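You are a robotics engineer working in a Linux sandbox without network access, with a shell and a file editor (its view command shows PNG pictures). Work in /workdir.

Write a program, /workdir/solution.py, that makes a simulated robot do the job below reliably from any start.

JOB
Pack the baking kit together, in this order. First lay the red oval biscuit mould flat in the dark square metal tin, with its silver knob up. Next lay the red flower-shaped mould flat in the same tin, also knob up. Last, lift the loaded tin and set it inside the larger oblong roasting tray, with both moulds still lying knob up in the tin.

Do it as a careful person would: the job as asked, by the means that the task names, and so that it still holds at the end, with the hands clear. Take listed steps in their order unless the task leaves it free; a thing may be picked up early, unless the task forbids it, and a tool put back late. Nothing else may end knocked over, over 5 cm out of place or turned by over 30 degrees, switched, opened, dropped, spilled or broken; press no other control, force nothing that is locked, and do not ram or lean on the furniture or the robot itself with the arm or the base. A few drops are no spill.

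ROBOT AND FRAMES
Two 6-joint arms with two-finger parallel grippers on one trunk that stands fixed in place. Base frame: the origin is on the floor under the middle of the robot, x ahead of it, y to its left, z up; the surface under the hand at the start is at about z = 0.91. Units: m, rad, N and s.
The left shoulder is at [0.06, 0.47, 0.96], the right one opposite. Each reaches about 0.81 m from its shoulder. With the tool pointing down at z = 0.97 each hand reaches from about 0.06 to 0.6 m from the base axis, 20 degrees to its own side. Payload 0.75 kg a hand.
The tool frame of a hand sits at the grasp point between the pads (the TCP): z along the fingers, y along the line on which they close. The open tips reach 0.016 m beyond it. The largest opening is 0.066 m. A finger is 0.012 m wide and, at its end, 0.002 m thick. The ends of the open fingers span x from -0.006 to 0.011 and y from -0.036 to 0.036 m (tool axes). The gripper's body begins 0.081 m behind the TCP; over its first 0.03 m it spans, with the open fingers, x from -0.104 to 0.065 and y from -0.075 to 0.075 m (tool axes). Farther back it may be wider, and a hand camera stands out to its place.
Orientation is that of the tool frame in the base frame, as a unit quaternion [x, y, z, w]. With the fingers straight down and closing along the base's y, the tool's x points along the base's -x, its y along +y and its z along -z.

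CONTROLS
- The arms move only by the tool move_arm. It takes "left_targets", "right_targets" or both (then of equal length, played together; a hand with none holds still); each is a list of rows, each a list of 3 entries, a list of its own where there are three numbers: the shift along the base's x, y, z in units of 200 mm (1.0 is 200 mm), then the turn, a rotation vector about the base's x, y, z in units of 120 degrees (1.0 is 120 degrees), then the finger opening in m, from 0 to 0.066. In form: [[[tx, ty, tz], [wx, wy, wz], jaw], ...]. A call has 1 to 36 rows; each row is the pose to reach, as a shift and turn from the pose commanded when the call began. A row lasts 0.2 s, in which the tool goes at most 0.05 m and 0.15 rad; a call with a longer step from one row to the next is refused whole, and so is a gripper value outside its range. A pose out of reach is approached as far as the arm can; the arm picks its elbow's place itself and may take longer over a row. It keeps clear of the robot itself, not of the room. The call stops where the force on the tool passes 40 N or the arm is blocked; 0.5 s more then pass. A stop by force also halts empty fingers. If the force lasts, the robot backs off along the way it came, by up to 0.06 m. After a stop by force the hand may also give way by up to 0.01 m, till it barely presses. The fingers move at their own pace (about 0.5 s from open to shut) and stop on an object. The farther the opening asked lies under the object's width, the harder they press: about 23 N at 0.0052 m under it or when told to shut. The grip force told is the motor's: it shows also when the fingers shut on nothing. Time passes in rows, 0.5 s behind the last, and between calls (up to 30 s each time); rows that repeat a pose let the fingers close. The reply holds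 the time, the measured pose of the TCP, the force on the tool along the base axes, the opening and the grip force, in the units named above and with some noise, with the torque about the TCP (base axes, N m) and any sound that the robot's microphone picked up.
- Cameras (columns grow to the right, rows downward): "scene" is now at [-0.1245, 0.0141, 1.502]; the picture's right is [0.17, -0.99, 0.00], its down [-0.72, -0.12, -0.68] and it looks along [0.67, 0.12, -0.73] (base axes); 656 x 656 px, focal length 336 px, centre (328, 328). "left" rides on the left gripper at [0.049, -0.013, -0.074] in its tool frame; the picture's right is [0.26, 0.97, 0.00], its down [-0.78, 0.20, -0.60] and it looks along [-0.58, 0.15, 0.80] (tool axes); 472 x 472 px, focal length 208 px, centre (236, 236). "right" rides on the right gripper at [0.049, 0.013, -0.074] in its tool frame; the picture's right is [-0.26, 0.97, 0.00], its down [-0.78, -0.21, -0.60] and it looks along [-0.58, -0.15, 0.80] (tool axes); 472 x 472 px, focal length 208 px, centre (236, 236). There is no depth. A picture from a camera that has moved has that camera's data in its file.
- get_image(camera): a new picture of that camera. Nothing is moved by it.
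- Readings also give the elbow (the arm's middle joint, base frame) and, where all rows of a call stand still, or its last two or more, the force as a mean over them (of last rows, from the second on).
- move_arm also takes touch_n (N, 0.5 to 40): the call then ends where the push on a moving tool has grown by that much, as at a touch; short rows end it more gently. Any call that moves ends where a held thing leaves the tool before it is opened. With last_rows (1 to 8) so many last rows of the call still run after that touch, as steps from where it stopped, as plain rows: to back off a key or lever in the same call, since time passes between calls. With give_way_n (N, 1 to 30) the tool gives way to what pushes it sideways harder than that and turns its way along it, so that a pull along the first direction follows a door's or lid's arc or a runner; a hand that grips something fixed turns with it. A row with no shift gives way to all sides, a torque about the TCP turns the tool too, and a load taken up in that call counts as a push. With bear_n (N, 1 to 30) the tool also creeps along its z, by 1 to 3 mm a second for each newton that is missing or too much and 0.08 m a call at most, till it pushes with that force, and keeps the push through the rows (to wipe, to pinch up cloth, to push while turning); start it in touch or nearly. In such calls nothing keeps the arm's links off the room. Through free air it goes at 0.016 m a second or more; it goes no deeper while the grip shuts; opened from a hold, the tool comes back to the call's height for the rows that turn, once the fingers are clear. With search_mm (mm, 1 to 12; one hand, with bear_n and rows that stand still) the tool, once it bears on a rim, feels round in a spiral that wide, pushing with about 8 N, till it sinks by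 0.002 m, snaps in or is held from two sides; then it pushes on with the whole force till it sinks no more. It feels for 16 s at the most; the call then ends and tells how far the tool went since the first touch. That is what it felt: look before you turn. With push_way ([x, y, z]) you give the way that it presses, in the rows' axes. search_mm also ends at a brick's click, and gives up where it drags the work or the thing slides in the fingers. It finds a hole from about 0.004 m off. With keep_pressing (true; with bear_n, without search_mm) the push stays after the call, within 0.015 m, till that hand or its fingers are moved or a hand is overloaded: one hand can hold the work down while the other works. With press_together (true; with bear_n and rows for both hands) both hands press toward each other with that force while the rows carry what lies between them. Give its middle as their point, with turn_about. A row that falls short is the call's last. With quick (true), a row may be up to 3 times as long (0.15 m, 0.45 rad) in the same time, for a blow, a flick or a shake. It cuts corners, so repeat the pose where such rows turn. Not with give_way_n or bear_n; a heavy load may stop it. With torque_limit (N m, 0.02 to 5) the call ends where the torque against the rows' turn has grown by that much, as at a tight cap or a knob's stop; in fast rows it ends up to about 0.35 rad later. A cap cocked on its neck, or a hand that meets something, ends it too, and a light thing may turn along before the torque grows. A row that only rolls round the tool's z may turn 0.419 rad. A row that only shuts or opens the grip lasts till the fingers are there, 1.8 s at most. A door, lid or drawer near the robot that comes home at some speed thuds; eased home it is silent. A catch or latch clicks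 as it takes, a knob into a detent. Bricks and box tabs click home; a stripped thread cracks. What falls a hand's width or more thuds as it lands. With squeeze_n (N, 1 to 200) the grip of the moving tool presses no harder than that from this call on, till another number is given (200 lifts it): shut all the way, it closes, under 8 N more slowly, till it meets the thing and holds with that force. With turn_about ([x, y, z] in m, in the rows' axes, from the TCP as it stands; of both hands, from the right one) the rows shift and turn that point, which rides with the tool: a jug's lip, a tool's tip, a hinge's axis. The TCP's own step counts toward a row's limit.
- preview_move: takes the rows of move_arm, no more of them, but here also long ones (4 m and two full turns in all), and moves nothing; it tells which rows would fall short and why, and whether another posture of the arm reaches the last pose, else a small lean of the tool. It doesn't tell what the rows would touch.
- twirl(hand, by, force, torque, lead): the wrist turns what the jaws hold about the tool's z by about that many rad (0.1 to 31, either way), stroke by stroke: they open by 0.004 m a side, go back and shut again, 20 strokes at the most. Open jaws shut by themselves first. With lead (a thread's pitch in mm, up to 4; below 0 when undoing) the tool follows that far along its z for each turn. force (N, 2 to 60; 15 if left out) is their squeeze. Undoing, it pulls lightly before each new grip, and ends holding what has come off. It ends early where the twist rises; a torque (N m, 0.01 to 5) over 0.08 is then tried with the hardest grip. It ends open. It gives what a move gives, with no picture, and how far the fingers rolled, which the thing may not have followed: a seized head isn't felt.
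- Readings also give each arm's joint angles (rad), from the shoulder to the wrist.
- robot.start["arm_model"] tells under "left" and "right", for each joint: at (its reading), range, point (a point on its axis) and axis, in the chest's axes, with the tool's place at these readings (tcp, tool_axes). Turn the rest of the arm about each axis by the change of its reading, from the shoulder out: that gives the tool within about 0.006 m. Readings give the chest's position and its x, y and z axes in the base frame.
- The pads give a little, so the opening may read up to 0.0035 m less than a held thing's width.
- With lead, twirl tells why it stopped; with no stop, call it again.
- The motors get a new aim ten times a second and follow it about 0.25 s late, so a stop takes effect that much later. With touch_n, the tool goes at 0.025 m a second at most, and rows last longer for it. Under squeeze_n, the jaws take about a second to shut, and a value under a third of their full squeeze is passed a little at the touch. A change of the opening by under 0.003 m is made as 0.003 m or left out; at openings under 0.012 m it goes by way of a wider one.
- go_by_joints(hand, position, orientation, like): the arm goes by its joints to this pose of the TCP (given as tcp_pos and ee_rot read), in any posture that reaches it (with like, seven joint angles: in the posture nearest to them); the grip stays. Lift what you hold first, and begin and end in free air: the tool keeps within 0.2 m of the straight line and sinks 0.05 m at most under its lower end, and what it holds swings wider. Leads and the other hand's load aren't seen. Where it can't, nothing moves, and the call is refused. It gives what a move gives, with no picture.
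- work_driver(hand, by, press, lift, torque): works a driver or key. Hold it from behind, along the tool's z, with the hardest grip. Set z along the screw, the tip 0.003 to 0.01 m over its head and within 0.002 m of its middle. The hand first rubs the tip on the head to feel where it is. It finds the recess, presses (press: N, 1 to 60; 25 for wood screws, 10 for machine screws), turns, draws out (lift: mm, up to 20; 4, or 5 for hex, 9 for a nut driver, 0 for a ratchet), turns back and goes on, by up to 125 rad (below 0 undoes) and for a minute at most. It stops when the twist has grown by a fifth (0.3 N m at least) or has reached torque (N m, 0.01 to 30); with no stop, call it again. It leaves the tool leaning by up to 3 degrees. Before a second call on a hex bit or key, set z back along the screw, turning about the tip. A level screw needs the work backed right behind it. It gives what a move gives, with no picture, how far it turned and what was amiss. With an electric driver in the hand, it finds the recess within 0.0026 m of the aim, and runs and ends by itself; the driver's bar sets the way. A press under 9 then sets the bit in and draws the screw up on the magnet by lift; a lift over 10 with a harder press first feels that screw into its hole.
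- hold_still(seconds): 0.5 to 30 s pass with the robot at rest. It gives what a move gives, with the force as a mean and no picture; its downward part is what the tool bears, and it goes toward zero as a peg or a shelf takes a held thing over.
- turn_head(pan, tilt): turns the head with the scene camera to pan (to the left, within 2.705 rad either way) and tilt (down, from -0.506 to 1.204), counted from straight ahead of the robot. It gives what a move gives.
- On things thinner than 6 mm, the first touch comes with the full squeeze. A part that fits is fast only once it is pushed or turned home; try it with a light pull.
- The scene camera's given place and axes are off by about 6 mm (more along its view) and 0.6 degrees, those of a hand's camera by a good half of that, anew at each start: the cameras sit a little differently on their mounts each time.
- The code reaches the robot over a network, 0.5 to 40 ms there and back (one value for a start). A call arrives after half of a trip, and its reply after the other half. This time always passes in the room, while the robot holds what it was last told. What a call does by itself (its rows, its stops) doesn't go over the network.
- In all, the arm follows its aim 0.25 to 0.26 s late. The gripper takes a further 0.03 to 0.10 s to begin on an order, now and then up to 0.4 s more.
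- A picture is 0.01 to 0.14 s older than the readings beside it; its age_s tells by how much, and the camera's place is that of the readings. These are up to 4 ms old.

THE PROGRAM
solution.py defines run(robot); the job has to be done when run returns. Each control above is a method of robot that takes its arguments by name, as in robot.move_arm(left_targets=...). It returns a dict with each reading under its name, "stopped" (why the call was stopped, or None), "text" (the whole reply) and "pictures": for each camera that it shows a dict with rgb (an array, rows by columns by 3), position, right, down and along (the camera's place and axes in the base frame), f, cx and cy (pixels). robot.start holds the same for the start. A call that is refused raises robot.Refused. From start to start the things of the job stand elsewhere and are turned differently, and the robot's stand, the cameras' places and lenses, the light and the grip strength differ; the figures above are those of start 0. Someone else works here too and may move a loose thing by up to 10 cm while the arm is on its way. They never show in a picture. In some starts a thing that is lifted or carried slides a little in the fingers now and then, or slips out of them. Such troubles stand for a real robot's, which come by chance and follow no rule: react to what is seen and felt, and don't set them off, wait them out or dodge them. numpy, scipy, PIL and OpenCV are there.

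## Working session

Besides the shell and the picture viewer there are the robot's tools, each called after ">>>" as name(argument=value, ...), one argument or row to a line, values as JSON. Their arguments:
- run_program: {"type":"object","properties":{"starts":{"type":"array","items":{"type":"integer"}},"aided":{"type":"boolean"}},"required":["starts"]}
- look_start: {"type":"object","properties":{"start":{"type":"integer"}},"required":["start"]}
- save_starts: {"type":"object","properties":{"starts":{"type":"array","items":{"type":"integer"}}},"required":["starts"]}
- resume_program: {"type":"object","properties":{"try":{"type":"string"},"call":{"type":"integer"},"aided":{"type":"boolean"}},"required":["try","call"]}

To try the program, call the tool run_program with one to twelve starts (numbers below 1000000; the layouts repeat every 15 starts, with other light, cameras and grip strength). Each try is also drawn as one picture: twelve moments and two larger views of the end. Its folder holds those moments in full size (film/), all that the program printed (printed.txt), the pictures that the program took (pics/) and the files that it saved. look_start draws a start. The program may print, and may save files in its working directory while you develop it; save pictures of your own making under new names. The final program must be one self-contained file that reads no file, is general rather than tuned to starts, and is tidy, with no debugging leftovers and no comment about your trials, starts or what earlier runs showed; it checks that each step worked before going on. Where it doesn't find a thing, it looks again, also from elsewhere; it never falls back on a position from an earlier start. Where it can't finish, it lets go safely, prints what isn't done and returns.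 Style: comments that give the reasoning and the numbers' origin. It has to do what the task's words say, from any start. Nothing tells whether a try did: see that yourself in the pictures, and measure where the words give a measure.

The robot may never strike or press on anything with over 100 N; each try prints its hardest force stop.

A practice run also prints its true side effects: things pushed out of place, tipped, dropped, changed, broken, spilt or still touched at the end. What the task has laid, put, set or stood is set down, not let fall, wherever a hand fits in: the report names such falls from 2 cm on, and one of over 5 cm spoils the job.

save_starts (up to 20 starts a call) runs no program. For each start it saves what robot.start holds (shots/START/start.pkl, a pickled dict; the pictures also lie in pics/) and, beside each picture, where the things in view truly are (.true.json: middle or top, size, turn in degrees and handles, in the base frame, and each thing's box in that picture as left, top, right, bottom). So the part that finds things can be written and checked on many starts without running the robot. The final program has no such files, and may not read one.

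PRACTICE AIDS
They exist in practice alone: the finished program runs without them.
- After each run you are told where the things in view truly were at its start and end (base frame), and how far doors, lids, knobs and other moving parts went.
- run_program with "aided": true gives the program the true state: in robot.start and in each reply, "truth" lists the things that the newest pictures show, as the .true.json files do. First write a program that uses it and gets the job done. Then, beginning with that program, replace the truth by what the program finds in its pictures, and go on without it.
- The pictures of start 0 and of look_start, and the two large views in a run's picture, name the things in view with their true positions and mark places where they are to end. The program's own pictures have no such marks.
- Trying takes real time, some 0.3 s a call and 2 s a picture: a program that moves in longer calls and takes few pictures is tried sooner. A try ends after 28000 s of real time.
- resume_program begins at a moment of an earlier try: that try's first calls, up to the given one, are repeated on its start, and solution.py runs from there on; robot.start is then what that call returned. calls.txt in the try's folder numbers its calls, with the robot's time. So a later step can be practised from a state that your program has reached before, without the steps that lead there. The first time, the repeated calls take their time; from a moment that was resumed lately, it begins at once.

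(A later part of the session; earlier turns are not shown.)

```bash
cd /workdir; ls; ls dev; wc -l dev/p*.py; cat dev/build.sh; cat dev/p1_head.py dev/p2_vision.py
```

```text
__pycache__
dev
pics
runs
shots
solution.py
start0
summ.py
X.npy
build.sh
cmp.py
data.py
ed.py
env.py
fit_finger.py
fit_finger2.py
fit_finger3.py
fit_finger4.py
fit_mould_geom.py
fits
gerr.pkl
gerr.py
grab.py
held.py
inject.py
load.py
marks.py
mount.pkl
old
p1_head.py
p2_vision.py
p3_mould.py
p4_arm.py
p5_plan.py
p6_job.py
probe_lib.py
ref.pkl
ref.py
replay.py
show.sh
slide.py
t1.py
t10.py
t11.py
t12.py
t13.py
t14.py
t15.py
t16.py
t17.py
t18.py
t2.py
t3.py
t4.py
t5.py
t6.py
t7.py
t8.py
t9.py
v010
viz.py
wall.py
wrap.py
zoom.py
zt.py
  138 dev/p1_head.py
  362 dev/p2_vision.py
  111 dev/p3_mould.py
  251 dev/p4_arm.py
  206 dev/p5_plan.py
  402 dev/p6_job.py
   33 dev/probe_lib.py
 1503 total
#!/bin/bash
cd /workdir
cat dev/p[1-9]_*.py > solution.py
[ "$1" = final ] || cat dev/wrap.py >> solution.py
[ "$1" = inject ] && cat dev/inject.py >> solution.py
python -m py_compile solution.py && wc -l solution.py
"""Pack the baking kit: oval mould, then flower mould, into the tin; then the tin into the tray.

The scene camera finds the things to about a centimetre. Before every grasp and every
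set-down a hand camera measures them again, relative to the fingers, which cancels the errors
of the arm's readings and shows whether someone has moved them. After every step the hands
withdraw and a new survey decides what is to be done next, so a slip is simply made good.

Poses are 4 x 4 matrices in the base frame. A thing's own frame lies in the middle of its
underside, with z up. Units: m, rad, N.
"""
from collections import namedtuple
from contextlib import suppress
from itertools import permutations

import cv2
import numpy as np
from numpy.linalg import inv
from scipy.optimize import least_squares
from scipy.spatial.transform import Rotation

# ---------------------------------------------------------------------------------------------
# The things. Sizes are those of the kit itself; no position is assumed.
# ---------------------------------------------------------------------------------------------
COUNTER = 0.91                                   # height of the work surface (task statement)
Pan = namedtuple("Pan", "name half height")      # half: half the outer length and width
TIN = Pan("tin", (0.100, 0.100), 0.040)
TRAY = Pan("tray", (0.160, 0.120), 0.050)
WALL, FLOOR, CORNER = 0.003, 0.004, 0.018        # both pans: wall, floor, corner radius
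OVAL, FLOWER = "oval mould", "flower mould"
MOULD_RADIUS = 0.035                             # either plate fits into this circle
PLATE, KNOB_TOP, KNOB_RADIUS = 0.013, 0.030, 0.008

# ---------------------------------------------------------------------------------------------
# Geometry
# ---------------------------------------------------------------------------------------------
UP = np.array([0.0, 0.0, 1.0])


def turn(vector):
    return Rotation.from_rotvec(vector).as_matrix()


def turn_between(a, b):
    """Rotation vector, in base axes, that takes pose a's orientation to pose b's."""
    return Rotation.from_matrix(b[:3, :3] @ a[:3, :3].T).as_rotvec()


def pose(position, axes=np.eye(3)):
    matrix = np.eye(4)
    matrix[:3, :3], matrix[:3, 3] = axes, position
    return matrix


def flat(xy, yaw=0.0, z=COUNTER):
    return pose([xy[0], xy[1], z], turn(yaw * UP))


def level(frame, height=0.0):
    """The same pose, but level and at a height over the counter."""
    return flat(frame[:2, 3], yaw_of(frame), COUNTER + height)


def shifted(frame, by):
    return pose(frame[:3, 3] + by, frame[:3, :3])


def turned(frame, vector, pivot):
    axes = turn(vector)
    return pose(pivot - axes @ pivot, axes) @ frame


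def to_base(frame, points):
    return np.asarray(points) @ frame[:3, :3].T + frame[:3, 3]


def to_local(frame, points):
    return (np.asarray(points) - frame[:3, 3]) @ frame[:3, :3]


def yaw_of(frame):
    return np.arctan2(frame[1, 0] - frame[0, 1], frame[0, 0] + frame[1, 1])


def tilt_of(frame):
    return np.arccos(np.clip(frame[2, 2], -1, 1))


def apart(a, b):
    """Horizontal distance between two poses."""
    return np.linalg.norm(a[:2, 3] - b[:2, 3])


def wrap(angle, period=2 * np.pi):
    return (angle + period / 2) % period - period / 2


def unit(vectors):
    return vectors / (np.linalg.norm(vectors, axis=-1, keepdims=True) + 1e-12)


def outside(pan, frame, points):
    """How far points lie outside a pan's walls, seen along its z; negative within."""
    over = np.abs(to_local(frame, points)[..., :2]) - pan.half
    return np.linalg.norm(np.maximum(over, 0), axis=-1) + np.minimum(over.max(-1), 0)


def walls(pan, count):
    """Points along the straight part of each wall's foot, their outward normals and wall index."""
    points, normals = [], []
    for k in range(4):
        normal = turn(k * np.pi / 2 * UP)[:, 0]
        run = np.linspace(-1, 1, count)[:, None] * (pan.half[1 - k % 2] - CORNER)
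        points.append(normal * pan.half[k % 2] + run * np.cross(UP, normal))
        normals.append(np.tile(normal, (count, 1)))
    return np.concatenate(points), np.concatenate(normals), np.repeat(np.arange(4), count)


def box(xs, ys, zs):
    return np.array([[x, y, z] for x in xs for y in ys for z in zs], float)


def corners(pan, frame):
    """A pan's eight corners; every other one, from the first on, lies on its underside."""
    length, width = pan.half
    return to_base(frame, box((-length, length), (-width, width), (0, pan.height)))


def ahead(heading):
    return np.stack([np.cos(heading), np.sin(heading), 0 * heading], -1)


def plate_radius(kind, angle):
    """A mould's outline: an ellipse of 71 x 51 mm, or six petals of 67 mm from tip to tip."""
    if kind == OVAL:
        return 1 / np.hypot(np.cos(angle) / 0.0354, np.sin(angle) / 0.0255)
    return 0.0298 + 0.0035 * np.cos(6 * angle)


# ---------------------------------------------------------------------------------------------
# Pictures
# ---------------------------------------------------------------------------------------------
class View:
    """A picture with its camera's pose, and a mask of what the robot's own parts hide."""

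    def __init__(self, picture):
        axes = np.column_stack([picture[k] for k in ("right", "down", "along")])
        self.camera = pose(picture["position"], axes)
        self.f, self.centre = picture["f"], np.array([picture["cx"], picture["cy"]])
        rgb = np.asarray(picture["rgb"], np.float32)
        # Steps in a logarithm don't depend on exposure or colour cast. Green is stressed since
        # the counter is greener than the pans and fingers even where it is just as dark.
        # Taking off a blurred copy removes soft shadows and leaves the sharp edges.
        tone = np.log(rgb + 8) @ np.float32([-0.3, 1.6, -0.3])
        self.tone = cv2.GaussianBlur(tone, (0, 0), 0.8) - cv2.GaussianBlur(tone, (0, 0), 4)
        # By colour alone, the tray differs from the counter but not from a tin that stands in it.
        greenness = np.log(rgb + 8) @ np.float32([-1.5, 3, -1.5])
        self.tray_tone = self.tone + cv2.GaussianBlur(greenness, (0, 0), 1.3)
        self.rgb = rgb * rgb[..., 1].mean() / rgb.mean((0, 1))            # without the colour cast
        # As a ratio, a mould's red is much the same in shade (0.6) and in glare (0.3 to 0.4).
        redness = np.log((self.rgb[..., 0] + 20) / (self.rgb[..., 1] + 20))
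        self.redness = cv2.GaussianBlur(redness, (0, 0), 0.5)
        self.free = np.ones(self.tone.shape, np.float32)

    @property
    def eye(self):
        return self.camera[:3, 3]

    def project(self, points):
        local = to_local(self.camera, points)
        return self.centre + self.f * local[..., :2] / np.maximum(local[..., 2:], 0.004)

    def rays(self, pixels):
        xy = (pixels - self.centre) / self.f
        return unit(np.concatenate([xy, np.ones_like(xy[..., :1])], -1) @ self.camera[:3, :3].T)

    def on_level(self, pixels, z):
        rays = self.rays(pixels)
        return self.eye + rays * (z - self.eye[2]) / np.minimum(rays[..., 2:], -1e-3)

    def along_sight(self, frame, rise):
        """A pose slid along the line of sight, which a picture tells least, till it has risen so."""
        ray = frame[:3, 3] - self.eye
        return shifted(frame, ray * rise / ray[2])

    def on_counter(self, frame):
        return level(self.along_sight(frame, COUNTER - frame[2, 3]))

    def tells_apart(self, frame, last):
        """Whether a thing is seen farther from its last place than two fits differ (12 mm)."""
        return last is None or apart(self.on_counter(frame), self.on_counter(last)) > 0.012

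    def hide(self, solid, margin):
        """Mask the convex hull of some points, widened by `margin` pixels."""
        hull = cv2.convexHull(np.clip(self.project(solid), -9999, 9999).astype(np.int32))
        cv2.fillConvexPoly(self.free, hull, 0)
        cv2.polylines(self.free, [hull], True, 0, 2 * margin)


def sample(image, pixels):
    """Bilinear look-up, zero off the picture. Pixel centres lie at half-integers."""
    grid = np.clip(pixels - 0.5, -9, 9999).astype(np.float32).reshape(len(pixels), -1, 2)
    return cv2.remap(image, grid, None, cv2.INTER_LINEAR).reshape(pixels.shape[:-1])


# ---------------------------------------------------------------------------------------------
# Fitting known outlines (pans, fingers) to the edges in pictures
# ---------------------------------------------------------------------------------------------
# Edge points in a thing's frame. Seen along `tangent`, the brighter side is on the right.
Edges = namedtuple("Edges", "image point tangent weight side")
# evidence: how many points lie on a step; score: their share of those in sight; support: the
# same for each side, NaN if that is out of sight.
Fit = namedtuple("Fit", "pose evidence score support")
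CLEAR_STEP = 0.12                                # a step in tone several times the grain
FOUND = 0.5                                      # least score: clear steps on half of the outline
# Doubt in a pan's pose before a fit (x, y, z and the turns about them), from the stated errors
# of the scene camera and of an arm's readings.
SCENE_DOUBT = np.array([0.012, 0.012, 0.012, 0.02, 0.02, 0.04])
ARM_DOUBT = np.array([0.012, 0.012, 0.008, 0.04, 0.04, 0.05])


def edge_pixels(view, points, tangents):
    """Where edge points appear, and the picture direction towards their brighter side."""
    pixels = view.project(points)
    way = unit(view.project(points + 0.001 * tangents) - pixels)
    return pixels, np.stack([-way[..., 1], way[..., 0]], -1)


def edge_steps(view, tone, pixels, normals, reach):
    """The step in tone across each edge point, saturating at 1, and whether it is in sight."""
    bright, dark = pixels + reach * normals, pixels - reach * normals
    seen = sample(view.free, bright) * sample(view.free, dark) > 0.99
    return np.tanh((sample(tone, bright) - sample(tone, dark)) / CLEAR_STEP) * seen, seen


def snap(view, outlines, guess, pivot, spread, offset, reaches):
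    """Pull an outline on to the strongest edges near it (robust Gauss-Newton steps).

    `offset` is a shift and a turn about `pivot` from the guess. `spread` is its expected size,
    which holds the directions that the picture leaves open.
    """
    for reach in reaches:
        frame = shifted(turned(guess, offset[3:], pivot), offset[:3])
        rows, gaps, weights = [], [], []
        for edges in outlines:
            points = to_base(frame, edges.point)
            pixels, normals = edge_pixels(view, points, edges.tangent @ frame[:3, :3].T)
            run = np.arange(-reach, reach + 0.1, 0.2)
            line, across = pixels[:, None] + run[:, None] * normals[:, None], normals[:, None]
            rise = sample(edges.image, line + across) - sample(edges.image, line - across)
            rise *= sample(view.free, line + across) * sample(view.free, line - across) > 0.99
            best = np.argmax(rise * (1 - 0.3 * (run / (reach + 2)) ** 2), 1)
            slope = np.stack([((view.project(points + 1e-5 * axis) - pixels) * normals).sum(1) / 1e-5
                              for axis in np.eye(3)], 1)
            rows.append(np.hstack([slope, np.cross(points - pivot - offset[:3], slope)]))
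            gaps.append(run[best])
            weights.append(edges.weight * np.clip(rise.max(1) / CLEAR_STEP, 0, 1) ** 2
                           * (best > 0) * (best < len(run) - 1) * (sample(view.free, pixels) > 0.99))
        rows, gaps, weights = map(np.concatenate, (rows, gaps, weights))
        step = np.zeros(6)
        for _ in range(3):
            # Neighbouring points err together, so each counts only as a 2 px measurement.
            weight = weights / (1 + ((gaps - rows @ step) / (0.35 * reach)) ** 2) / 2 ** 2
            step = np.linalg.solve(rows.T @ (rows * weight[:, None]) + np.diag(spread ** -2.0),
                                   rows.T @ (weight * gaps) - offset / spread ** 2)
        offset = offset + step
    return offset


def fit_edges(view, outlines, guess, spread, pivot, reach):
    """The pose near `guess` in which some outlines agree best with the picture.

    Many poses drawn from `spread` are rated coarsely (to `reach` pixels); the best are refined.
    """
    spread = np.asarray(spread, float)
    offsets = np.random.default_rng(0).normal(0, spread, (2500, 6))
    turns, rating = turn(offsets[:, 3:]).transpose(0, 2, 1), 0
    for edges in outlines:
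        points = (to_base(guess, edges.point) - pivot) @ turns + pivot + offsets[:, None, :3]
        pixels, normals = edge_pixels(view, points, edges.tangent @ guess[:3, :3].T @ turns)
        blurred = cv2.GaussianBlur(edges.image, (0, 0), reach / 3)
        rating = rating + edge_steps(view, blurred, pixels, normals, 0.6 * reach)[0] @ edges.weight
    weight = np.concatenate([edges.weight for edges in outlines])
    side = np.concatenate([edges.side for edges in outlines])
    fits = []
    for offset in [np.zeros(6), *offsets[np.argsort(-rating)[:12]]]:
        offset = snap(view, outlines, guess, pivot, spread, offset, np.geomspace(reach, 2, 5))
        frame = shifted(turned(guess, offset[3:], pivot), offset[:3])
        steps, seen = np.hstack([
            edge_steps(view, edges.image, *edge_pixels(view, to_base(frame, edges.point),
                                                       edges.tangent @ frame[:3, :3].T), 1.5)
            for edges in outlines])
        found, shown = np.bincount(side, steps * weight), np.bincount(side, seen * weight)
        fits.append(Fit(frame, found.sum() - 0.5 * np.sum((offset / spread) ** 2),
                        found.sum() / max(shown.sum(), 1), found / np.where(shown >= 4, shown, np.nan)))
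    return likeliest(fits)


def likeliest(fits):
    return max(fits, key=lambda fit: fit.evidence)


def pan_edges(pan, frame, view):
    """Each wall shows as a dark band between its rim and its foot.

    One border of the band is the pan's silhouette. The other lies against the pan's own floor,
    is fainter and vanishes when the wall is seen edge on, so it counts for less.
    """
    foot, normal, side = walls(pan, 24)
    facing = ((to_local(frame, view.eye) - foot) * normal).sum(1, keepdims=True) > 0
    # Measured in close pictures: the rim's light line begins 1.2 mm in; the rounded foot shows
    # 3 mm in and up from outside, and 4 mm in and 11 mm up from inside.
    rim = foot + pan.height * UP - 0.0012 * normal
    silhouette = np.where(facing, foot + 0.003 * (UP - normal), rim)
    inner = np.where(facing, rim, foot + 0.011 * UP - 0.004 * normal)
    tangent = np.cross(UP, normal)
    pixels, across = edge_pixels(view, to_base(frame, silhouette), tangent @ frame[:3, :3].T)
    band = ((pixels - view.project(to_base(frame, inner))) * across).sum(1)
    weight = np.where(facing[:, 0], 0.5, 0.15) * np.clip(band / 2 - 1, 0, 1)
    return Edges(view.tray_tone if pan is TRAY else view.tone, np.vstack([silhouette, inner]),
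                 np.vstack([tangent, -tangent]), np.r_[np.ones(len(foot)), weight], np.r_[side, side])


def plate_edges(kind, place, frame, view):
    """The border of the red of a mould that lies at `place` in a pan."""
    angle = np.radians(np.arange(0, 360, 10))
    outline = to_base(place, plate_radius(kind, angle)[:, None] * ahead(angle))
    tangent = unit(np.roll(outline, -3, 0) - np.roll(outline, 3, 0))      # over a whole petal
    facing = ((to_local(frame, view.eye) - outline) * np.cross(tangent, UP)).sum(1, keepdims=True) > 0
    return Edges(view.redness, outline + np.where(facing, 0.001, PLATE) * UP, -tangent,
                 np.ones(len(angle)), np.full(len(angle), 4))


def fit_pan(view, pan, guess, spread, pivot=None, reach=4, load=None):
    """Fit a pan. Dark on dark it hardly shows, but its `load` (places of moulds by kind) does."""
    outlines = [pan_edges(pan, guess, view)]
    outlines += [plate_edges(kind, place, guess, view) for kind, place in (load or {}).items()]
    return fit_edges(view, outlines, guess, spread, guess[:3, 3] if pivot is None else pivot, reach)


def refit_pan(view, pan, fit):
    """Search again around a fit: from close by, the gleam at a wall's foot may pass for its rim."""
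    return max(fit, fit_pan(view, pan, fit.pose, ARM_DOUBT, reach=8), key=lambda each: each.score)


def hide_tray(view, tray):
    """Mask the tray's rim and its near walls: three of its walls would pass for the tin's."""
    foot, normal, _ = walls(TRAY, 2)
    for ends, way in zip(foot.reshape(4, 2, 3), normal[::2]):
        facing = (to_local(tray, view.eye) - ends[0]) @ way > 0
        view.hide(to_base(tray, np.vstack([ends + TRAY.height * UP] + [ends] * int(facing))), 1)


# One finger in the tool frame, y counted from its pad. The outline near the tip was
# triangulated from hand pictures at several openings; it agrees with the stated finger sizes.
FINGER_OUTLINE = np.array([[0.0142, 0.0144, -0.014], [0.0085, 0.0004, 0.016],
                           [-0.0016, 0.0001, 0.016], [-0.0121, 0.0030, -0.014]])
FINGER = np.vstack([FINGER_OUTLINE, box((-0.028, 0.021), (0.004, 0.046), (-0.042, -0.07))])
TIP = np.array([0.0035, 0.0, 0.016])             # middle of the edge on which the fingers meet


def finger(points, gap, sign):
    return (points + [0, gap / 2, 0]) * [1, sign, 1]


def finger_edges(view, gap):
    points, tangents, sides = [], [], []
    for sign in (1, -1):
        corners = finger(FINGER_OUTLINE, gap, sign)
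        for a, b, count in zip(corners, corners[1:], (12, 6, 12)):
            points.append(np.linspace(a, b, count + 2)[1:-1])
            tangents.append(np.tile(sign * unit(b - a), (count, 1)))
            sides.append(np.full(count, len(sides)))
    sides = np.concatenate(sides)
    return Edges(view.tone, np.vstack(points), np.vstack(tangents), np.ones(len(sides)), sides)


# ---------------------------------------------------------------------------------------------
# Finding the pans in the scene camera's picture
# ---------------------------------------------------------------------------------------------
CELL = 0.004                                     # about one of its pixels on the counter
GROUND = box(np.arange(250) * CELL, np.arange(-225, 225) * CELL, [COUNTER]).reshape(250, 450, 3)
MOVED = 0.14                                     # a thing may be moved by 10 cm; plus camera error


def in_workspace(points, near=None):
    """Whether points lie in the strip that the arms (0.81 m long) could work on, and near a pose."""
    x, y = points[..., 0], points[..., 1]
    close = near is None or np.hypot(x - near[0, 3], y - near[1, 3]) < MOVED
    return (x > 0.18) & (x < 0.82) & (np.abs(y) < 0.68) & close


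class Overview(View):
    """A view that the counter mostly fills, so that the tray can be told from it by colour."""

    def __init__(self, picture):
        super().__init__(picture)
        # Glare makes the counter brighter but less green. With greenness counting 12 times as
        # much as brightness the two cancel, and all of the tray lies 0.65 or more below it.
        shade = np.log(cv2.GaussianBlur(self.rgb, (0, 0), 1.3) + 8) @ np.float32([-5.67, 12.34, -5.67])
        usual = np.percentile(sample(shade, self.project(GROUND))[in_workspace(GROUND)], 60)
        self.like_tray = np.tanh((np.float32(usual) - 0.5 - shade) / 0.15)
        self.tray_tone = self.tone - np.float32(0.1) * self.like_tray

    def tray_footprint(self):
        """For each ground cell: could the tray stand there (1) or not (-1), or is it hidden (0)?"""
        return np.min([sample(self.like_tray * self.free, self.project(GROUND + z * UP))
                       for z in (0.003, TRAY.height)], 0)


def tray_pattern(frame, ground):
    """Weights of the ground cells under the tray, and of a band around it."""
    beyond = outside(TRAY, frame, ground)
    within, around = beyond < CELL / 2, (beyond > CELL) & (beyond < 0.022)
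    return np.float32(within / within.sum()), np.float32(around / around.sum())


def scan_for_tray(footprint, near=None):
    """(match, pose) of the tray: the share of it that shows, less that of a like-coloured surround."""
    peaks = []
    for yaw in np.radians(np.arange(0, 180, 2)):
        within, around = tray_pattern(flat(GROUND[55, 55], yaw), GROUND[:111, :111])
        match = cv2.filter2D(footprint, -1, within) - cv2.filter2D(footprint.clip(0), -1, around)
        if near is not None:                     # a lone corner fits either way round
            match -= 0.02 * abs(wrap(yaw - yaw_of(near), np.pi))
        i, j = np.unravel_index(np.argmax(np.where(in_workspace(GROUND, near), match, -1)), match.shape)
        peaks.append((match[i, j], flat(GROUND[i, j], yaw)))
    return max(peaks, key=lambda peak: peak[0])


def find_tray(view, last=None):
    """The tray's pose, or `last` itself unless another pose matches clearly better."""
    footprint, needed = view.tray_footprint(), 0.5          # the tin could make up just 0.5
    if last is not None:
        within, around = tray_pattern(last, GROUND)
        needed = np.sum(footprint * within - footprint.clip(0) * around) + 0.06   # a shift of 1 cm
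    match, guess = scan_for_tray(footprint, last)
    if match < needed:
        return last
    found = fit_pan(view, TRAY, guess, SCENE_DOUBT / 2, reach=3).pose
    return found if view.tells_apart(found, last) else last


def scan_for_tin(view, near=None):
    """The likeliest poses of the tin, whose floor shines in any shade while its walls are dark.

    The picture is redrawn from above, at the height of the rim and of the foot, for every 3
    degrees of yaw. Walls then run along rows and columns, where box filters add up their edges.
    The search covers the counter, or else the plane of the pose `near`.
    """
    floor = flat(GROUND.mean((0, 1))) if near is None else near
    axis, half, peaks = np.arange(-200, 200) * CELL, TIN.half[0], []
    grid = box(axis, axis, [0.0]).reshape(400, 400, 3)
    length = 2 * round((half - CORNER) / CELL) + 1
    for yaw in np.radians(np.arange(-45, 45, 3)):
        frame = floor @ flat([0, 0], yaw, 0)
        ground, eye = to_base(frame, grid), to_local(frame, view.eye)
        maps = [view.project(ground + z * frame[:3, 2]) for z in (0.003, TIN.height)]
        tones = [np.where(sample(view.free, m) > 0.99, sample(view.tone, m), np.nan) for m in maps]
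        sides = []
        for k in (0, 1):
            foot, rim = (np.nan_to_num(np.tanh((np.roll(t, -1, k) - np.roll(t, 1, k)) / CLEAR_STEP))
                         for t in tones)
            for sign in (1, -1):
                step = sign * np.where(sign * (eye[k] - grid[..., k]) > 0, foot, rim)
                step = cv2.blur(step, (1, length) if k else (length, 1))
                step = cv2.dilate(step, np.ones((3, 3)))       # a cell's play for camera error
                sides.append(np.roll(step, -sign * round(half / CELL), k))
        rating = cv2.blur((np.mean(sides, 0) + 0.5 * np.min(sides, 0)) * in_workspace(ground, near), (3, 3))
        for _ in range(2):
            i, j = np.unravel_index(np.argmax(rating), rating.shape)
            peaks.append((rating[i, j], frame @ pose(grid[i, j])))
            cv2.circle(rating, (int(j), int(i)), 6, 0, -1)
    found = []
    for _, frame in sorted(peaks, key=lambda peak: -peak[0]):
        if all(apart(frame, other) > 0.02 or abs(wrap(yaw_of(frame) - yaw_of(other), np.pi / 2)) > 0.2
               for other in found):
            found.append(frame)
    return found[:5]


def find_tin(view, last=None, load=None):
    """The pose of the tin on the counter, or `last` itself unless it is seen elsewhere."""
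    fits = [] if last is None else [fit_pan(view, TIN, last, SCENE_DOUBT / 4, load=load)]
    # There is no need to search if three quarters of its outline, or of its load's, are in place.
    if not fits or np.nanmax([fits[0].score, *fits[0].support[4:]]) < 0.75:
        fits += [fit_pan(view, TIN, guess, SCENE_DOUBT, load=load)
                 for guess in scan_for_tin(view, last)]
    best = likeliest(fits)
    return best.pose if best.score > FOUND and view.tells_apart(best.pose, last) else last


def levelling(view, pans):
    """The likeliest correction of the scene camera's pose that puts these pans on the counter."""
    feet = np.vstack([corners(pan, frame)[::2] for pan, frame in pans])
    rows = np.hstack([np.tile(UP, (len(feet), 1)), np.cross(feet - view.eye, UP)])
    # The feet are fitted to some 4 mm; the camera is stated to be off by 6 mm and 0.01 rad.
    stiffness = np.diag((0.004 / np.repeat([0.006, 0.01], 3)) ** 2)
    fix = np.linalg.solve(rows.T @ rows + stiffness, rows.T @ (COUNTER - feet[:, 2]))
    return shifted(turned(np.eye(4), fix[3:], view.eye), fix[:3])
```

```bash
cd /workdir; cat dev/p3_mould.py dev/p4_arm.py
```

```text
# ---------------------------------------------------------------------------------------------
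# Finding the moulds
# ---------------------------------------------------------------------------------------------
# pose and misfit (mean distance of the seen border from the fitted one), for each kind of mould
Mould = namedtuple("Mould", "pose misfit knob_up")


def red_patches(view):
    """Two readings of the border (outer and round holes) of each plain red patch.

    A dim red fringe may be a plate's shaded side or its mirror image in a pan. Redness as a
    ratio takes the fringe in; as a difference it leaves it out.
    """
    red, green, blue = np.moveaxis(view.rgb, -1, 0)
    difference = cv2.GaussianBlur(red - green, (0, 0), 0.5)
    pink = cv2.GaussianBlur(np.log((blue + 20) / (green + 20)) - 0.4 * view.redness, (0, 0), 1) > 0
    count, labels, stats, _ = cv2.connectedComponentsWithStats(np.uint8((view.redness > 0.18) & ~pink))
    for k in range(1, count):
        if stats[k, cv2.CC_STAT_AREA] >= 20:
            patch = labels == k
            if abs(np.median((blue - green)[patch])) < 0.28 * np.median(difference[patch]):   # not orange
                yield [trace(image, patch) for image in (view.redness, difference)]


def single_patches(view):
    """The same, but a patch as long as two moulds that touch (0.11 or more) is cut in two."""
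    for borders in red_patches(view):
        grounds = [view.on_level(border, COUNTER + PLATE) for border in borders]
        along = np.linalg.eigh(np.cov(grounds[0].T))[1][:, -1]
        low, high = np.percentile(grounds[0] @ along, [0, 100])
        yield borders
        for sign in (1, -1) if 0.105 < high - low < 0.2 else ():
            yield [border[sign * (ground @ along - (low + high) / 2) > 0.003]
                   for border, ground in zip(borders, grounds)]


def trace(image, patch):
    """The line round a patch where an image falls to half, found on a threefold enlargement."""
    near = cv2.dilate(patch.astype(np.uint8), np.ones((7, 7), np.uint8))
    left, top, width, height = cv2.boundingRect(near)
    large = cv2.resize((image * near)[top:top + height, left:left + width], None, fx=3, fy=3)
    lines, _ = cv2.findContours((large > 0.5 * np.median(image[patch])).astype(np.uint8),
                                cv2.RETR_LIST, cv2.CHAIN_APPROX_NONE)
    return (np.vstack(lines)[:, 0] + 0.5) / 3 + [left, top]


def border_misses(kind, frame, eye, rays):
    """By how much sight rays miss the border of the red: the plate's outline less the knob's."""
    start, ways = to_local(frame, eye), rays @ frame[:3, :3]
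    slant = ways[:, :2] / np.minimum(ways[:, 2:], -0.05)

    def crossings(low, high):
        return start[:2] + (np.linspace(low, high, 9)[:, None, None] - start[2]) * slant

    x, y = np.moveaxis(crossings(0.001, PLATE), -1, 0)
    knob = np.linalg.norm(crossings(PLATE, KNOB_TOP), axis=-1).min(0) - KNOB_RADIUS
    return np.maximum((np.hypot(x, y) - plate_radius(kind, np.arctan2(y, x))).min(0), -knob)


def fit_mould(view, border, guess, spread):
    """Fit both kinds of mould to a border. Gives the pose and the misfit of each kind."""
    rays = view.rays(border[::max(1, len(border) // 90)])
    grain = max(0.0005, 0.5 * np.linalg.norm(guess[:3, 3] - view.eye) / view.f)   # half a pixel

    def placed(x):
        return pose(guess[:3, 3] + x[:3], turn([x[3], x[4], 0]) @ guess[:3, :3] @ turn(x[5] * UP))

    def residuals(x, kind):
        misses = border_misses(kind, placed(x), view.eye, rays) / grain
        return np.r_[0.5 * np.sign(misses) * np.sqrt(np.log1p(misses ** 2)), x[2:5] / spread]

    misfit, poses = {}, {}
    for kind, yaws in ((OVAL, (0, 1.05, 2.1)), (FLOWER, (0, 0.35, 0.7))):
        best = min((least_squares(residuals, [0, 0, 0, 0, 0, yaw], args=(kind,), max_nfev=30,
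                                  x_scale=[0.005] * 3 + [0.1] * 3, ftol=1e-3) for yaw in yaws),
                   key=lambda result: result.cost)
        poses[kind] = placed(best.x)
        misses = np.abs(border_misses(kind, poses[kind], view.eye, rays))
        misfit[kind] = np.minimum(misses, 0.005).mean()
    return poses, misfit


def find_moulds(view, pans, spread):
    """All red patches on the counter that have a mould's size.

    `pans` lists (pan, pose) whose walls may hide a part of them. `spread` is the doubt in a
    mould's height and its two tilts.
    """
    inside_picture = cv2.erode(view.free, np.ones((5, 5)), borderValue=0)
    moulds = []
    for borders in single_patches(view):
        fits = []
        for border in borders:
            ground = view.on_level(border, COUNTER + PLATE)
            middle = (ground.min(0) + ground.max(0)) / 2
            own = sample(inside_picture, border) > 0.99
            for pan, frame in pans:              # a border along a rim is the rim's, not its own
                rim = view.on_level(border, frame[2, 3] + pan.height)
                own &= np.abs(outside(pan, frame, rim)) > 0.005
            if in_workspace(middle) and 0.03 < np.ptp(ground, axis=0).max() < 0.16 and own.mean() > 0.5:
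                fits.append(fit_mould(view, border[own], pose(middle - PLATE * UP), spread))
        if not fits:
            continue
        poses, misfit = min(fits, key=lambda fit: min(fit[1].values()))
        # The knob stands before the red plate and is not red itself.
        knob = view.project(to_base(poses[min(misfit, key=misfit.get)], [[0, 0, KNOB_TOP - 0.006]]))
        knob_up = sample(view.redness, knob)[0] < np.median(sample(view.redness, border))
        moulds.append(Mould(poses, misfit, knob_up))
    return moulds


# ---------------------------------------------------------------------------------------------
# The arms
# ---------------------------------------------------------------------------------------------
UPPER_ARM, FOREARM, HAND = 0.306, 0.300, 0.200   # link lengths of the robot's arm model
REACH = 0.595                                    # shoulder to wrist, 11 mm short of stretched
OPEN = 0.066
# The rest of the hand, in the tool frame: finger rail, camera, and the bracket on its back.
RAIL = box((-0.025, 0.040), (-0.075, 0.075), (-0.081, -0.111))
CAMERA = np.vstack([box([0.057], (-0.025, 0.025), [-0.067]), box([0.066], (-0.025, 0.025), [-0.082])])
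BRACKET = box((-0.104, 0.0), (-0.03, 0.03), (-0.081, -0.14))


class Setback(Exception):
    """A step went otherwise than planned; look again before going on."""


def tool_axes(heading, lean):
    """Fingers down, camera looking along `heading`, finger tips swung that way by `lean`."""
    return turn(heading * UP) @ turn([0, -lean, 0]) @ np.diag([-1.0, 1.0, -1.0])


def heading_of(tool):
    return np.arctan2(-tool[0, 1], tool[1, 1])


def tips_at(point, axes):
    return pose(point - axes @ TIP, axes)


class Arm:
    def __init__(self, robot, name, readings):
        self.robot, self.name, self.readings = robot, name, readings
        self.shoulder = np.add(readings["chest position"], robot.start["arm_model"][name]["point"][1])
        self.side = np.sign(self.shoulder[1])
        self.jaw = OPEN
        self.mount = None                        # the camera's error on its mount, once measured
        self.skew = np.eye(4)                    # how the tool is truly turned from its reading
        self.offset = np.zeros(3)                # and shifted
        self.support = None                      # tool pose at which the held thing last stood

    @property
    def reading(self):
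        return pose(self.readings[self.name + "_tcp_pos"],
                    Rotation.from_quat(self.readings[self.name + "_ee_rot"]).as_matrix())

    @property
    def tool(self):
        return shifted(self.reading @ self.skew, self.offset)

    @property
    def gap(self):
        return self.readings[self.name + "_finger_gap"]

    @property
    def holding(self):
        """The thinnest thing to be held, the tin's wall, reads 2.5 mm."""
        return self.jaw == 0 and self.gap > 0.001

    def bearing(self, point):
        return np.arctan2(point[1] - self.shoulder[1], point[0] - self.shoulder[0])

    def wrist(self, tool):
        return to_base(tool @ self.skew.T, [0, 0, -HAND]) - self.offset

    def swivel(self, tool):
        """How far the hand is turned about the vertical from the way that the arm points."""
        return wrap(heading_of(tool) - self.bearing(self.wrist(tool)))

    def stretch(self, tool):
        """Distance from shoulder to wrist for a tool pose; infinite if the wrist can't do it."""
        x, y, z = self.wrist(tool) - self.shoulder
        out = np.hypot(x, y)
        length = np.hypot(out, z)
        if out < 0.12 or length > UPPER_ARM + FOREARM or abs(self.swivel(tool)) > 2.2:
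            return np.inf
        rise = np.arctan2(z, out) - np.arccos((length ** 2 + FOREARM ** 2 - UPPER_ARM ** 2)
                                              / (2 * length * FOREARM))
        forearm = np.array([x / out * np.cos(rise), y / out * np.cos(rise), np.sin(rise)])
        # The wrist is singular when straight and has its stop at 2.2 rad.
        return length if 0.2 < np.arccos(forearm @ tool[:3, 2]) < 2.08 else np.inf

    def within_reach(self, tool):
        """The pose, drawn in towards the shoulder as far as needed (for poses in free air)."""
        wrist = self.wrist(tool) - self.shoulder
        excess = np.hypot(*wrist[:2]) - np.sqrt((REACH - 0.005) ** 2 - wrist[2] ** 2)
        return shifted(tool, -max(excess, 0) * unit(wrist * [1, 1, 0]))

    def send(self, rows):
        reply = self.robot.move_arm(**{self.name + "_targets": rows})
        self.readings.update(reply)
        if reply["stopped"]:
            raise Setback(f"the {self.name} arm stopped: {reply['stopped']}")
        if self.jaw == 0 and not self.holding:
            raise Setback(f"the {self.name} hand is empty")

    def way(self, start, goal, share):
        """A pose on the straight way between two; it turns the way that the wrist can follow."""
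        yaw = heading_of(goal) - heading_of(start)
        swing = self.swivel(goal) - self.swivel(start)
        yaw = swing + wrap(yaw - swing)
        rest = turn_between(start, turned(goal, -yaw * UP, goal[:3, 3]))
        return pose(start[:3, 3] + share * (goal[:3, 3] - start[:3, 3]),
                    turn(share * yaw * UP) @ turn(share * rest) @ start[:3, :3])

    def move(self, goal, speed=0.15):
        """Go to a tool pose with a soft start and end, at a mean speed in m/s (0.15 at most).

        The rows are counted from the measured pose, so each call also makes up for what the
        soft joints lagged behind in the one before.
        """
        start = self.tool
        middle = self.way(start, goal, 0.5)
        angle = 2 * np.linalg.norm(turn_between(start, middle))
        # The eased rows peak at 1.5 times their mean step, and must stay under 0.05 m, 0.15 rad.
        count = int(max(np.linalg.norm(goal[:3, 3] - start[:3, 3]) / (0.2 * speed),
                        angle / min(0.09, speed), 1)) + 1
        if count > 36 or angle > 2.5:
            self.move(middle, speed)
            self.move(goal, speed)
            return
        rows = []
        for t in np.arange(1, count + 1) / count:
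            step = self.way(start, goal, t * t * (3 - 2 * t))
            rows.append([((step[:3, 3] - start[:3, 3]) / 0.2).tolist(),
                         (turn_between(start, step) / np.radians(120)).tolist(), self.jaw])
        self.send(rows)

    def move_exactly(self, goal, speed=0.05, within=0.002):
        """Move, then work off what friction has left (a turn of 1 degree counts as 1.7 mm)."""
        lags = []
        for _ in range(5):
            self.move(goal, speed)
            lags.append([(self.tool - goal)[:3, 3], turn_between(goal, self.tool)])
            miss, twist = np.linalg.norm(lags[-1], axis=1)
            if max(miss, 0.1 * twist) < within:
                break
        if miss > within + 0.008:
            # Something is in the way. Take the corrections back, or the hand would leap once free.
            shift, twist = np.sum(lags[:-1], 0)
            self.move(shifted(turned(self.tool, twist, self.tool[:3, 3]), shift), speed)
            raise Setback(f"the {self.name} hand stays {1000 * miss:.0f} mm off its aim")

    def set_jaw(self, opening):
        self.jaw = opening
        self.send([[[0, 0, 0], [0, 0, 0], opening]] * 4)    # the jaws may begin 0.5 s late

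    def grip(self, tool, width, what):
        """Come down to a pose and shut the fingers on something of a known width."""
        self.move(shifted(tool, 0.01 * UP), 0.05)           # friction may let it go 10 mm too far
        self.move_exactly(tool)
        self.support = tool
        self.set_jaw(0.0)
        if abs(self.gap - width) > 0.005:                   # the pads give 3.5 mm
            raise Setback(f"the fingers missed {what}")

    def set_down(self, tool, opening):
        """Lower the held thing to where it stands, let go and rise.

        Going on for 7 mm covers the doubt in the height; the soft joints make some 10 N of it.
        """
        self.support = tool
        self.move_exactly(shifted(tool, 0.012 * UP), within=0.004)
        with suppress(Setback):                             # a stop, too, means that it is down
            self.move(shifted(tool, -0.007 * UP), 0.03)
        self.set_jaw(opening)
        self.rise()

    def let_go(self):
        """Put back whatever is still in the hand, going over any rim on the way."""
        if self.holding:
            with suppress(Setback):
                if apart(self.tool, self.support) > 0.02:
                    self.rise(self.support[2, 3] + TRAY.height + 0.02)
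                    self.move(self.within_reach(shifted(self.support, (TRAY.height + 0.02) * UP)), 0.08)
                self.set_down(self.support, self.gap + 0.02)
        if self.jaw == 0:
            self.set_jaw(min(self.gap + 0.025, OPEN))

    def rise(self, height=COUNTER + 0.11):
        """Go straight up; by default till the finger tips are 4 cm over the highest rim."""
        if self.tool[2, 3] < height - 0.005:
            goal = shifted(self.tool, (height - self.tool[2, 3]) * UP)
            self.move_exactly(self.within_reach(goal), 0.08, 0.006)

    def park(self):
        """Rise clear, then rest beside the shoulder, out of the scene camera's way."""
        rest = pose(self.shoulder + [0.20, 0.12 * self.side, 0.16], tool_axes(0, 0))
        self.rise()
        self.skew, self.offset = np.eye(4), np.zeros(3)     # they hold only near their posture
        if apart(self.tool, rest) > 0.03:
            self.move(rest)

    def hover(self, point, heading, height=0.18, normal=UP):
        """Go to where the camera faces a whole pan around a point; lean if that is far away."""
        self.jaw = OPEN
        if self.mount is None:
            self.measure_mount()
        upright = pose(point + height * (UP - 0.25 * ahead(heading)), tool_axes(heading, 0))
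        for tilt in np.arange(0, 0.7, 0.05):
            tool = turned(upright, np.cross(UP, normal - tilt * ahead(self.bearing(point))), point)
            if np.linalg.norm(self.wrist(tool) - self.shoulder) < REACH - 0.015:
                break
        self.move(self.within_reach(tool))

    def picture(self):
        """The hand camera's view in the tool frame."""
        view = View(self.robot.get_image(camera=self.name)["pictures"][self.name])
        view.camera = inv(self.reading) @ view.camera
        return view

    def measure_mount(self):
        """Find the camera's error on its mount (up to 8 mm) from where it sees the fingers.

        A finger's edge vanishes before a background of its own shade, so the hand turns
        to other backgrounds until the whole outline has shown.
        """
        fits = []
        for heading in (0.0, 0.5, -0.6, 1.0):
            self.move(pose(self.tool[:3, 3], tool_axes(heading * self.side, 0)))
            view = self.picture()
            fits.append(fit_edges(view, [finger_edges(view, self.gap)], np.eye(4),
                                  [0.004] * 3 + [0.005] * 3, view.eye, 6))
            if fits[-1].support.min() > 0.8:
                break
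        self.mount = inv(max(fits, key=lambda fit: fit.support.min()).pose)

    def look(self):
        """The hand camera's view. What is found in it is right relative to the tool's reading."""
        view, tool = self.picture(), self.tool
        view.camera = tool @ self.mount @ view.camera
        for sign in (1, -1):
            view.hide(to_base(tool, finger(FINGER, self.gap, sign)), 3)
        return view

    def true_up(self, seen, known):
        """Correct the readings such that a thing is seen where it is known to be."""
        tool = known @ inv(seen) @ self.tool
        self.offset = tool[:3, 3] - self.reading[:3, 3]
        self.skew = inv(self.reading) @ shifted(tool, -self.offset)

    def hide_in(self, view):
        """Mask this arm in another camera's view."""
        tool, elbow = self.tool, np.array(self.readings[self.name + "_elbow"])
        for part in (RAIL, BRACKET, CAMERA, finger(FINGER, self.gap, 1), finger(FINGER, self.gap, -1)):
            view.hide(to_base(tool, part), 7)
        joints = [self.shoulder, elbow, *to_base(tool, [[0, 0, -HAND], [0, 0, -0.13]])]
        thickness = box(*[(-0.03, 0.03)] * 3)
        for a, b in zip(joints, joints[1:]):
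            view.hide(np.vstack([a + thickness, b + thickness]), 7)
```

```bash
cd /workdir; cat dev/p5_plan.py
```

```text
# ---------------------------------------------------------------------------------------------
# Planning: which hand, which grip, and where to
# ---------------------------------------------------------------------------------------------
KNOB_JAW, WALL_JAW = 0.044, 0.030                # openings that leave 14 mm on either side
TIN_LIFT = TRAY.height + 0.027                   # the loaded arm may sag by 15 mm unseen
FACE_SLOPE = 0.10                                # the fingers' inner faces part by this angle
Hold = namedtuple("Hold", "arm wall grip")       # grip: tool pose in the tin's frame
Leg = namedtuple("Leg", "hold goal")


def hand_points(gap):
    """Points along those edges of the hand that come lowest."""
    pairs = [(CAMERA[0], CAMERA[1]), (CAMERA[2], CAMERA[3]), (RAIL[4], RAIL[6]),
             (RAIL[0], RAIL[4]), (RAIL[2], RAIL[6])]
    for sign in (1, -1):
        for x in (-0.022, 0.020):
            pairs.append(finger(np.array([TIP, [x, 0.030, -0.042]]), gap, sign))
    return np.vstack([np.linspace(a, b, 9) for a, b in pairs])


def hand_is_clear(tool, gap, pans):
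    """Whether the hand keeps 12 mm beside or 6 mm above the walls of these (pan, pose)."""
    points = to_base(tool, hand_points(gap))
    return not any(np.any((np.abs(outside(pan, frame, points)) < 0.012)
                          & (to_local(frame, points)[:, 2] < pan.height + 0.006))
                   for pan, frame in pans)


def effort(arm, tool, lift=0.0):
    """Cost of working at a pose and `lift` above it. It climbs over the last 4 cm of reach."""
    stretch = max(arm.stretch(tool), arm.stretch(shifted(tool, lift * UP)))
    if stretch > REACH:
        return np.inf
    return 3 * max(0.0, 1 - (REACH - stretch) / 0.04) ** 2 + 0.15 * arm.swivel(tool) ** 2


def knob_grip(mould, heading, lean):
    """Tool pose with the finger tips on a mould's knob, 7 mm over its plate.

    A knob that is ahead of the tips would be squeezed out, one that is behind them is still
    between the leaning fingers, so the tips go a little past its axis.
    """
    swing = unit(np.cross(UP, mould[:3, 2])) * tilt_of(mould)
    past = 0.005 * np.sin(lean) * ahead(heading)
    return tips_at(to_base(mould, (PLATE + 0.007) * UP) + past, turn(swing) @ tool_axes(heading, lean))


def best_knob_grip(arm, mould, lean, pans):
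    """(cost, heading) of the best way to have this hand on a mould's knob at this lean."""
    options = [(np.inf, 0.0)]
    for swivel in np.linspace(-1.5, 1.5, 13):
        heading = arm.bearing(mould[:3, 3]) + swivel
        tool = knob_grip(mould, heading, lean)
        cost = effort(arm, tool, 0.025)
        if cost < np.inf and hand_is_clear(tool, KNOB_JAW, pans):
            options.append((cost, heading))
    return min(options)


def best_place(arm, lean, origin, goals, pans):
    """(cost, goal, tool pose) of the best of the goals for a mould that is held at this lean."""
    options = [(np.inf, None, None)]
    for goal in goals:
        cost, heading = best_knob_grip(arm, goal, lean, pans)
        options.append((cost + 2 * apart(origin, goal), goal, knob_grip(goal, heading, lean)))
    return min(options, key=lambda option: option[0])


def plan_mould(arms, mould, goals, pans):
    """The best (arm, heading, lean) to take a mould to one of the goals, or None.

    At a lean of 0.55 the hand hardly reaches past the mould into what stands behind it, while
    the camera still clears the rims. More lean gives more reach; at 1.05 the camera is only
    15 mm over the counter.
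    """
    best, least = None, np.inf
    for arm in arms:
        for lean in (0.55, 0.6, 0.65, 0.45, 0.75, 0.35, 0.85, 0.25, 0.95, 1.05):
            cost, heading = best_knob_grip(arm, mould, lean, pans)
            cost += 6 * abs(lean - 0.55)
            if cost < least:
                cost += best_place(arm, lean, mould, goals, pans)[0]
            if cost < least:
                best, least = (arm, heading, lean), cost
    return best


def places_in_tin(tin, other):
    """The roomiest places for a mould in the tin, given the other mould if that is in it.

    Two moulds on a diagonal, 36 mm off the middle either way, have 26 mm to spare all round,
    and keep the tin balanced.
    """
    if other is None:
        spots = box((-0.036, 0.036), (-0.036, 0.036), [FLOOR])
    else:
        spots = box(np.linspace(-0.054, 0.054, 19), np.linspace(-0.054, 0.054, 19), [FLOOR])
        room = np.minimum(TIN.half[0] - WALL - np.abs(spots[:, :2]).max(1) - MOULD_RADIUS,
                          np.linalg.norm((spots - to_local(tin, other[:3, 3]))[:, :2], axis=1)
                          - 2 * MOULD_RADIUS)
        spots = spots[[np.argmax(room)]]
    return [tin @ pose(spot) for spot in spots]


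def places_on_the_way(arms, mould, other, pans):
    """Free places, towards the tin or in the tray, that the hand nearer to the tin reaches well."""
    tin, tray = dict(pans)[TIN], dict(pans)[TRAY]
    spots = np.vstack([box(*np.linspace(mould[:2, 3], tin[:2, 3], 9).T, [COUNTER]),
                       to_base(tray, box((-0.08, 0, 0.08), (-0.04, 0.04), [FLOOR]))])
    room = np.min([np.linalg.norm(spots - other[:3, 3], axis=1) - MOULD_RADIUS,
                   outside(TIN, tin, spots), np.abs(outside(TRAY, tray, spots))], 0)
    return [pose(spot) for spot in spots[room > MOULD_RADIUS + 0.03]
            if best_knob_grip(nearer(arms, tin[:3, 3]), pose(spot), 0.55, pans)[0] < 2]


def nearer(arms, point):
    return min(arms, key=lambda arm: np.linalg.norm(arm.shoulder - point))


def wall_grip(wall, way, lean):
    """Tool pose, in the tin's frame, that pinches the middle of a wall and looks along it.

    The tin's weight is borne between the finger tips and the rim, so the tips go down to
    just over its rounded foot. The hand tilts outward till the inner finger lies flat on the
    wall; else the tin would sag by that angle.
    """
    axes = turn([0, FACE_SLOPE, 0]) @ tool_axes(way * np.pi / 2, lean)
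    return flat([0, 0], wall * np.pi / 2, 0) @ tips_at([TIN.half[0] - WALL / 2, 0, 0.013], axes)


# Beyond a lean of 0.52 the hand's camera would come down on the rims.
WALL_GRIPS = [(wall, wall_grip(wall, way, lean))
              for wall in range(4) for way in (1, -1) for lean in (0.1, 0.25, 0.4, 0.52)]


def leaning(grip):
    """Cost of a grip's lean: upright fingers hold a wall best."""
    return np.arccos(-grip[2, 2]) ** 2


def holds_on_tin(arms, tin, tray, moulds, missed):
    """All (cost, hold) by which the tin can be lifted. A wall that was missed before costs more."""
    holds = []
    for arm in arms:
        for wall, grip in WALL_GRIPS:
            tool = tin @ grip
            cost = effort(arm, tool, COUNTER + TIN_LIFT - tin[2, 3]) + leaning(grip)
            cost += sum(apart(tool, other) < 0.05 for other in missed)
            if cost < np.inf and hand_is_clear(tool, WALL_JAW, [(TRAY, tray)]):
                if all(apart(mould, tool) > MOULD_RADIUS + WALL_JAW / 2 for mould in moulds):
                    holds.append((cost, Hold(arm, wall, grip)))
    return holds


def seats_in_tray(arms, tray):
    """All (cost, leg) that end with the tin standing in the tray.

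    There are just 17 mm beside the tin, but 57 mm before and behind it. So the gripped wall has
    to face one of the tray's ends; the outer finger takes up 35 mm there.
    """
    seats = []
    for arm in arms:
        for wall, grip in WALL_GRIPS:
            for end in (0, np.pi):
                for towards, extra in ((-0.015, 0.0), (0.0, 0.2), (0.01, 0.6)):
                    seat = tray @ flat([0, 0], end, FLOOR) @ flat([towards, 0], -wall * np.pi / 2, 0)
                    cost = effort(arm, seat @ grip, TIN_LIFT - FLOOR) + leaning(grip) + extra
                    if cost < np.inf:
                        seats.append((cost, Leg(Hold(arm, wall, grip), seat)))
    return seats


def plan_tin(arms, holds, tin, tray):
    """The legs of the tin's way into the tray, beginning with one of the (cost, hold).

    With the fingers down an arm reaches only some 0.6 m. If that isn't enough for both ends of
    the way, the tin is passed in mid air to the other hand, which takes the opposite wall.
    """
    def turning(hold, start, end):
        return 0.3 * abs(hold.arm.swivel(end @ hold.grip) - hold.arm.swivel(start @ hold.grip))

    def passing(hold, end):
        """Cost of each meeting for one hand, which has to stay on its own side of the tin."""
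        return np.array([effort(hold.arm, meeting @ hold.grip, 0.04) + turning(hold, meeting, end)
                         if hold.arm.side * (meeting @ hold.grip - meeting)[1, 3] > 0.03 else np.inf
                         for meeting in meetings])

    meetings = [flat([x, y], yaw, COUNTER + TIN_LIFT) for x in (0.30, 0.36) for y in (-0.06, 0, 0.06)
                for yaw in np.radians(np.arange(0, 360, 15))]
    seats = [(cost, leg, passing(*leg)) for cost, leg in seats_in_tray(arms, tray)]
    options = []
    for lift_cost, hold in holds:
        giving = passing(hold, tin)
        for seat_cost, last, taking in seats:
            if last.hold.arm is hold.arm and last.hold.grip is hold.grip:
                options.append((lift_cost + seat_cost + turning(hold, tin, last.goal), [last]))
            elif last.hold.arm is not hold.arm and abs(last.hold.wall - hold.wall) == 2:
                k = np.argmin(giving + taking)
                options.append((lift_cost + seat_cost + giving[k] + taking[k] + 1.0,
                                [Leg(hold, meetings[k]), last]))
    cost, legs = min(options, key=lambda option: option[0], default=(np.inf, None))
    if cost == np.inf:
        raise Setback("no hand can bring the tin into the tray from where it is")
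    return legs
```

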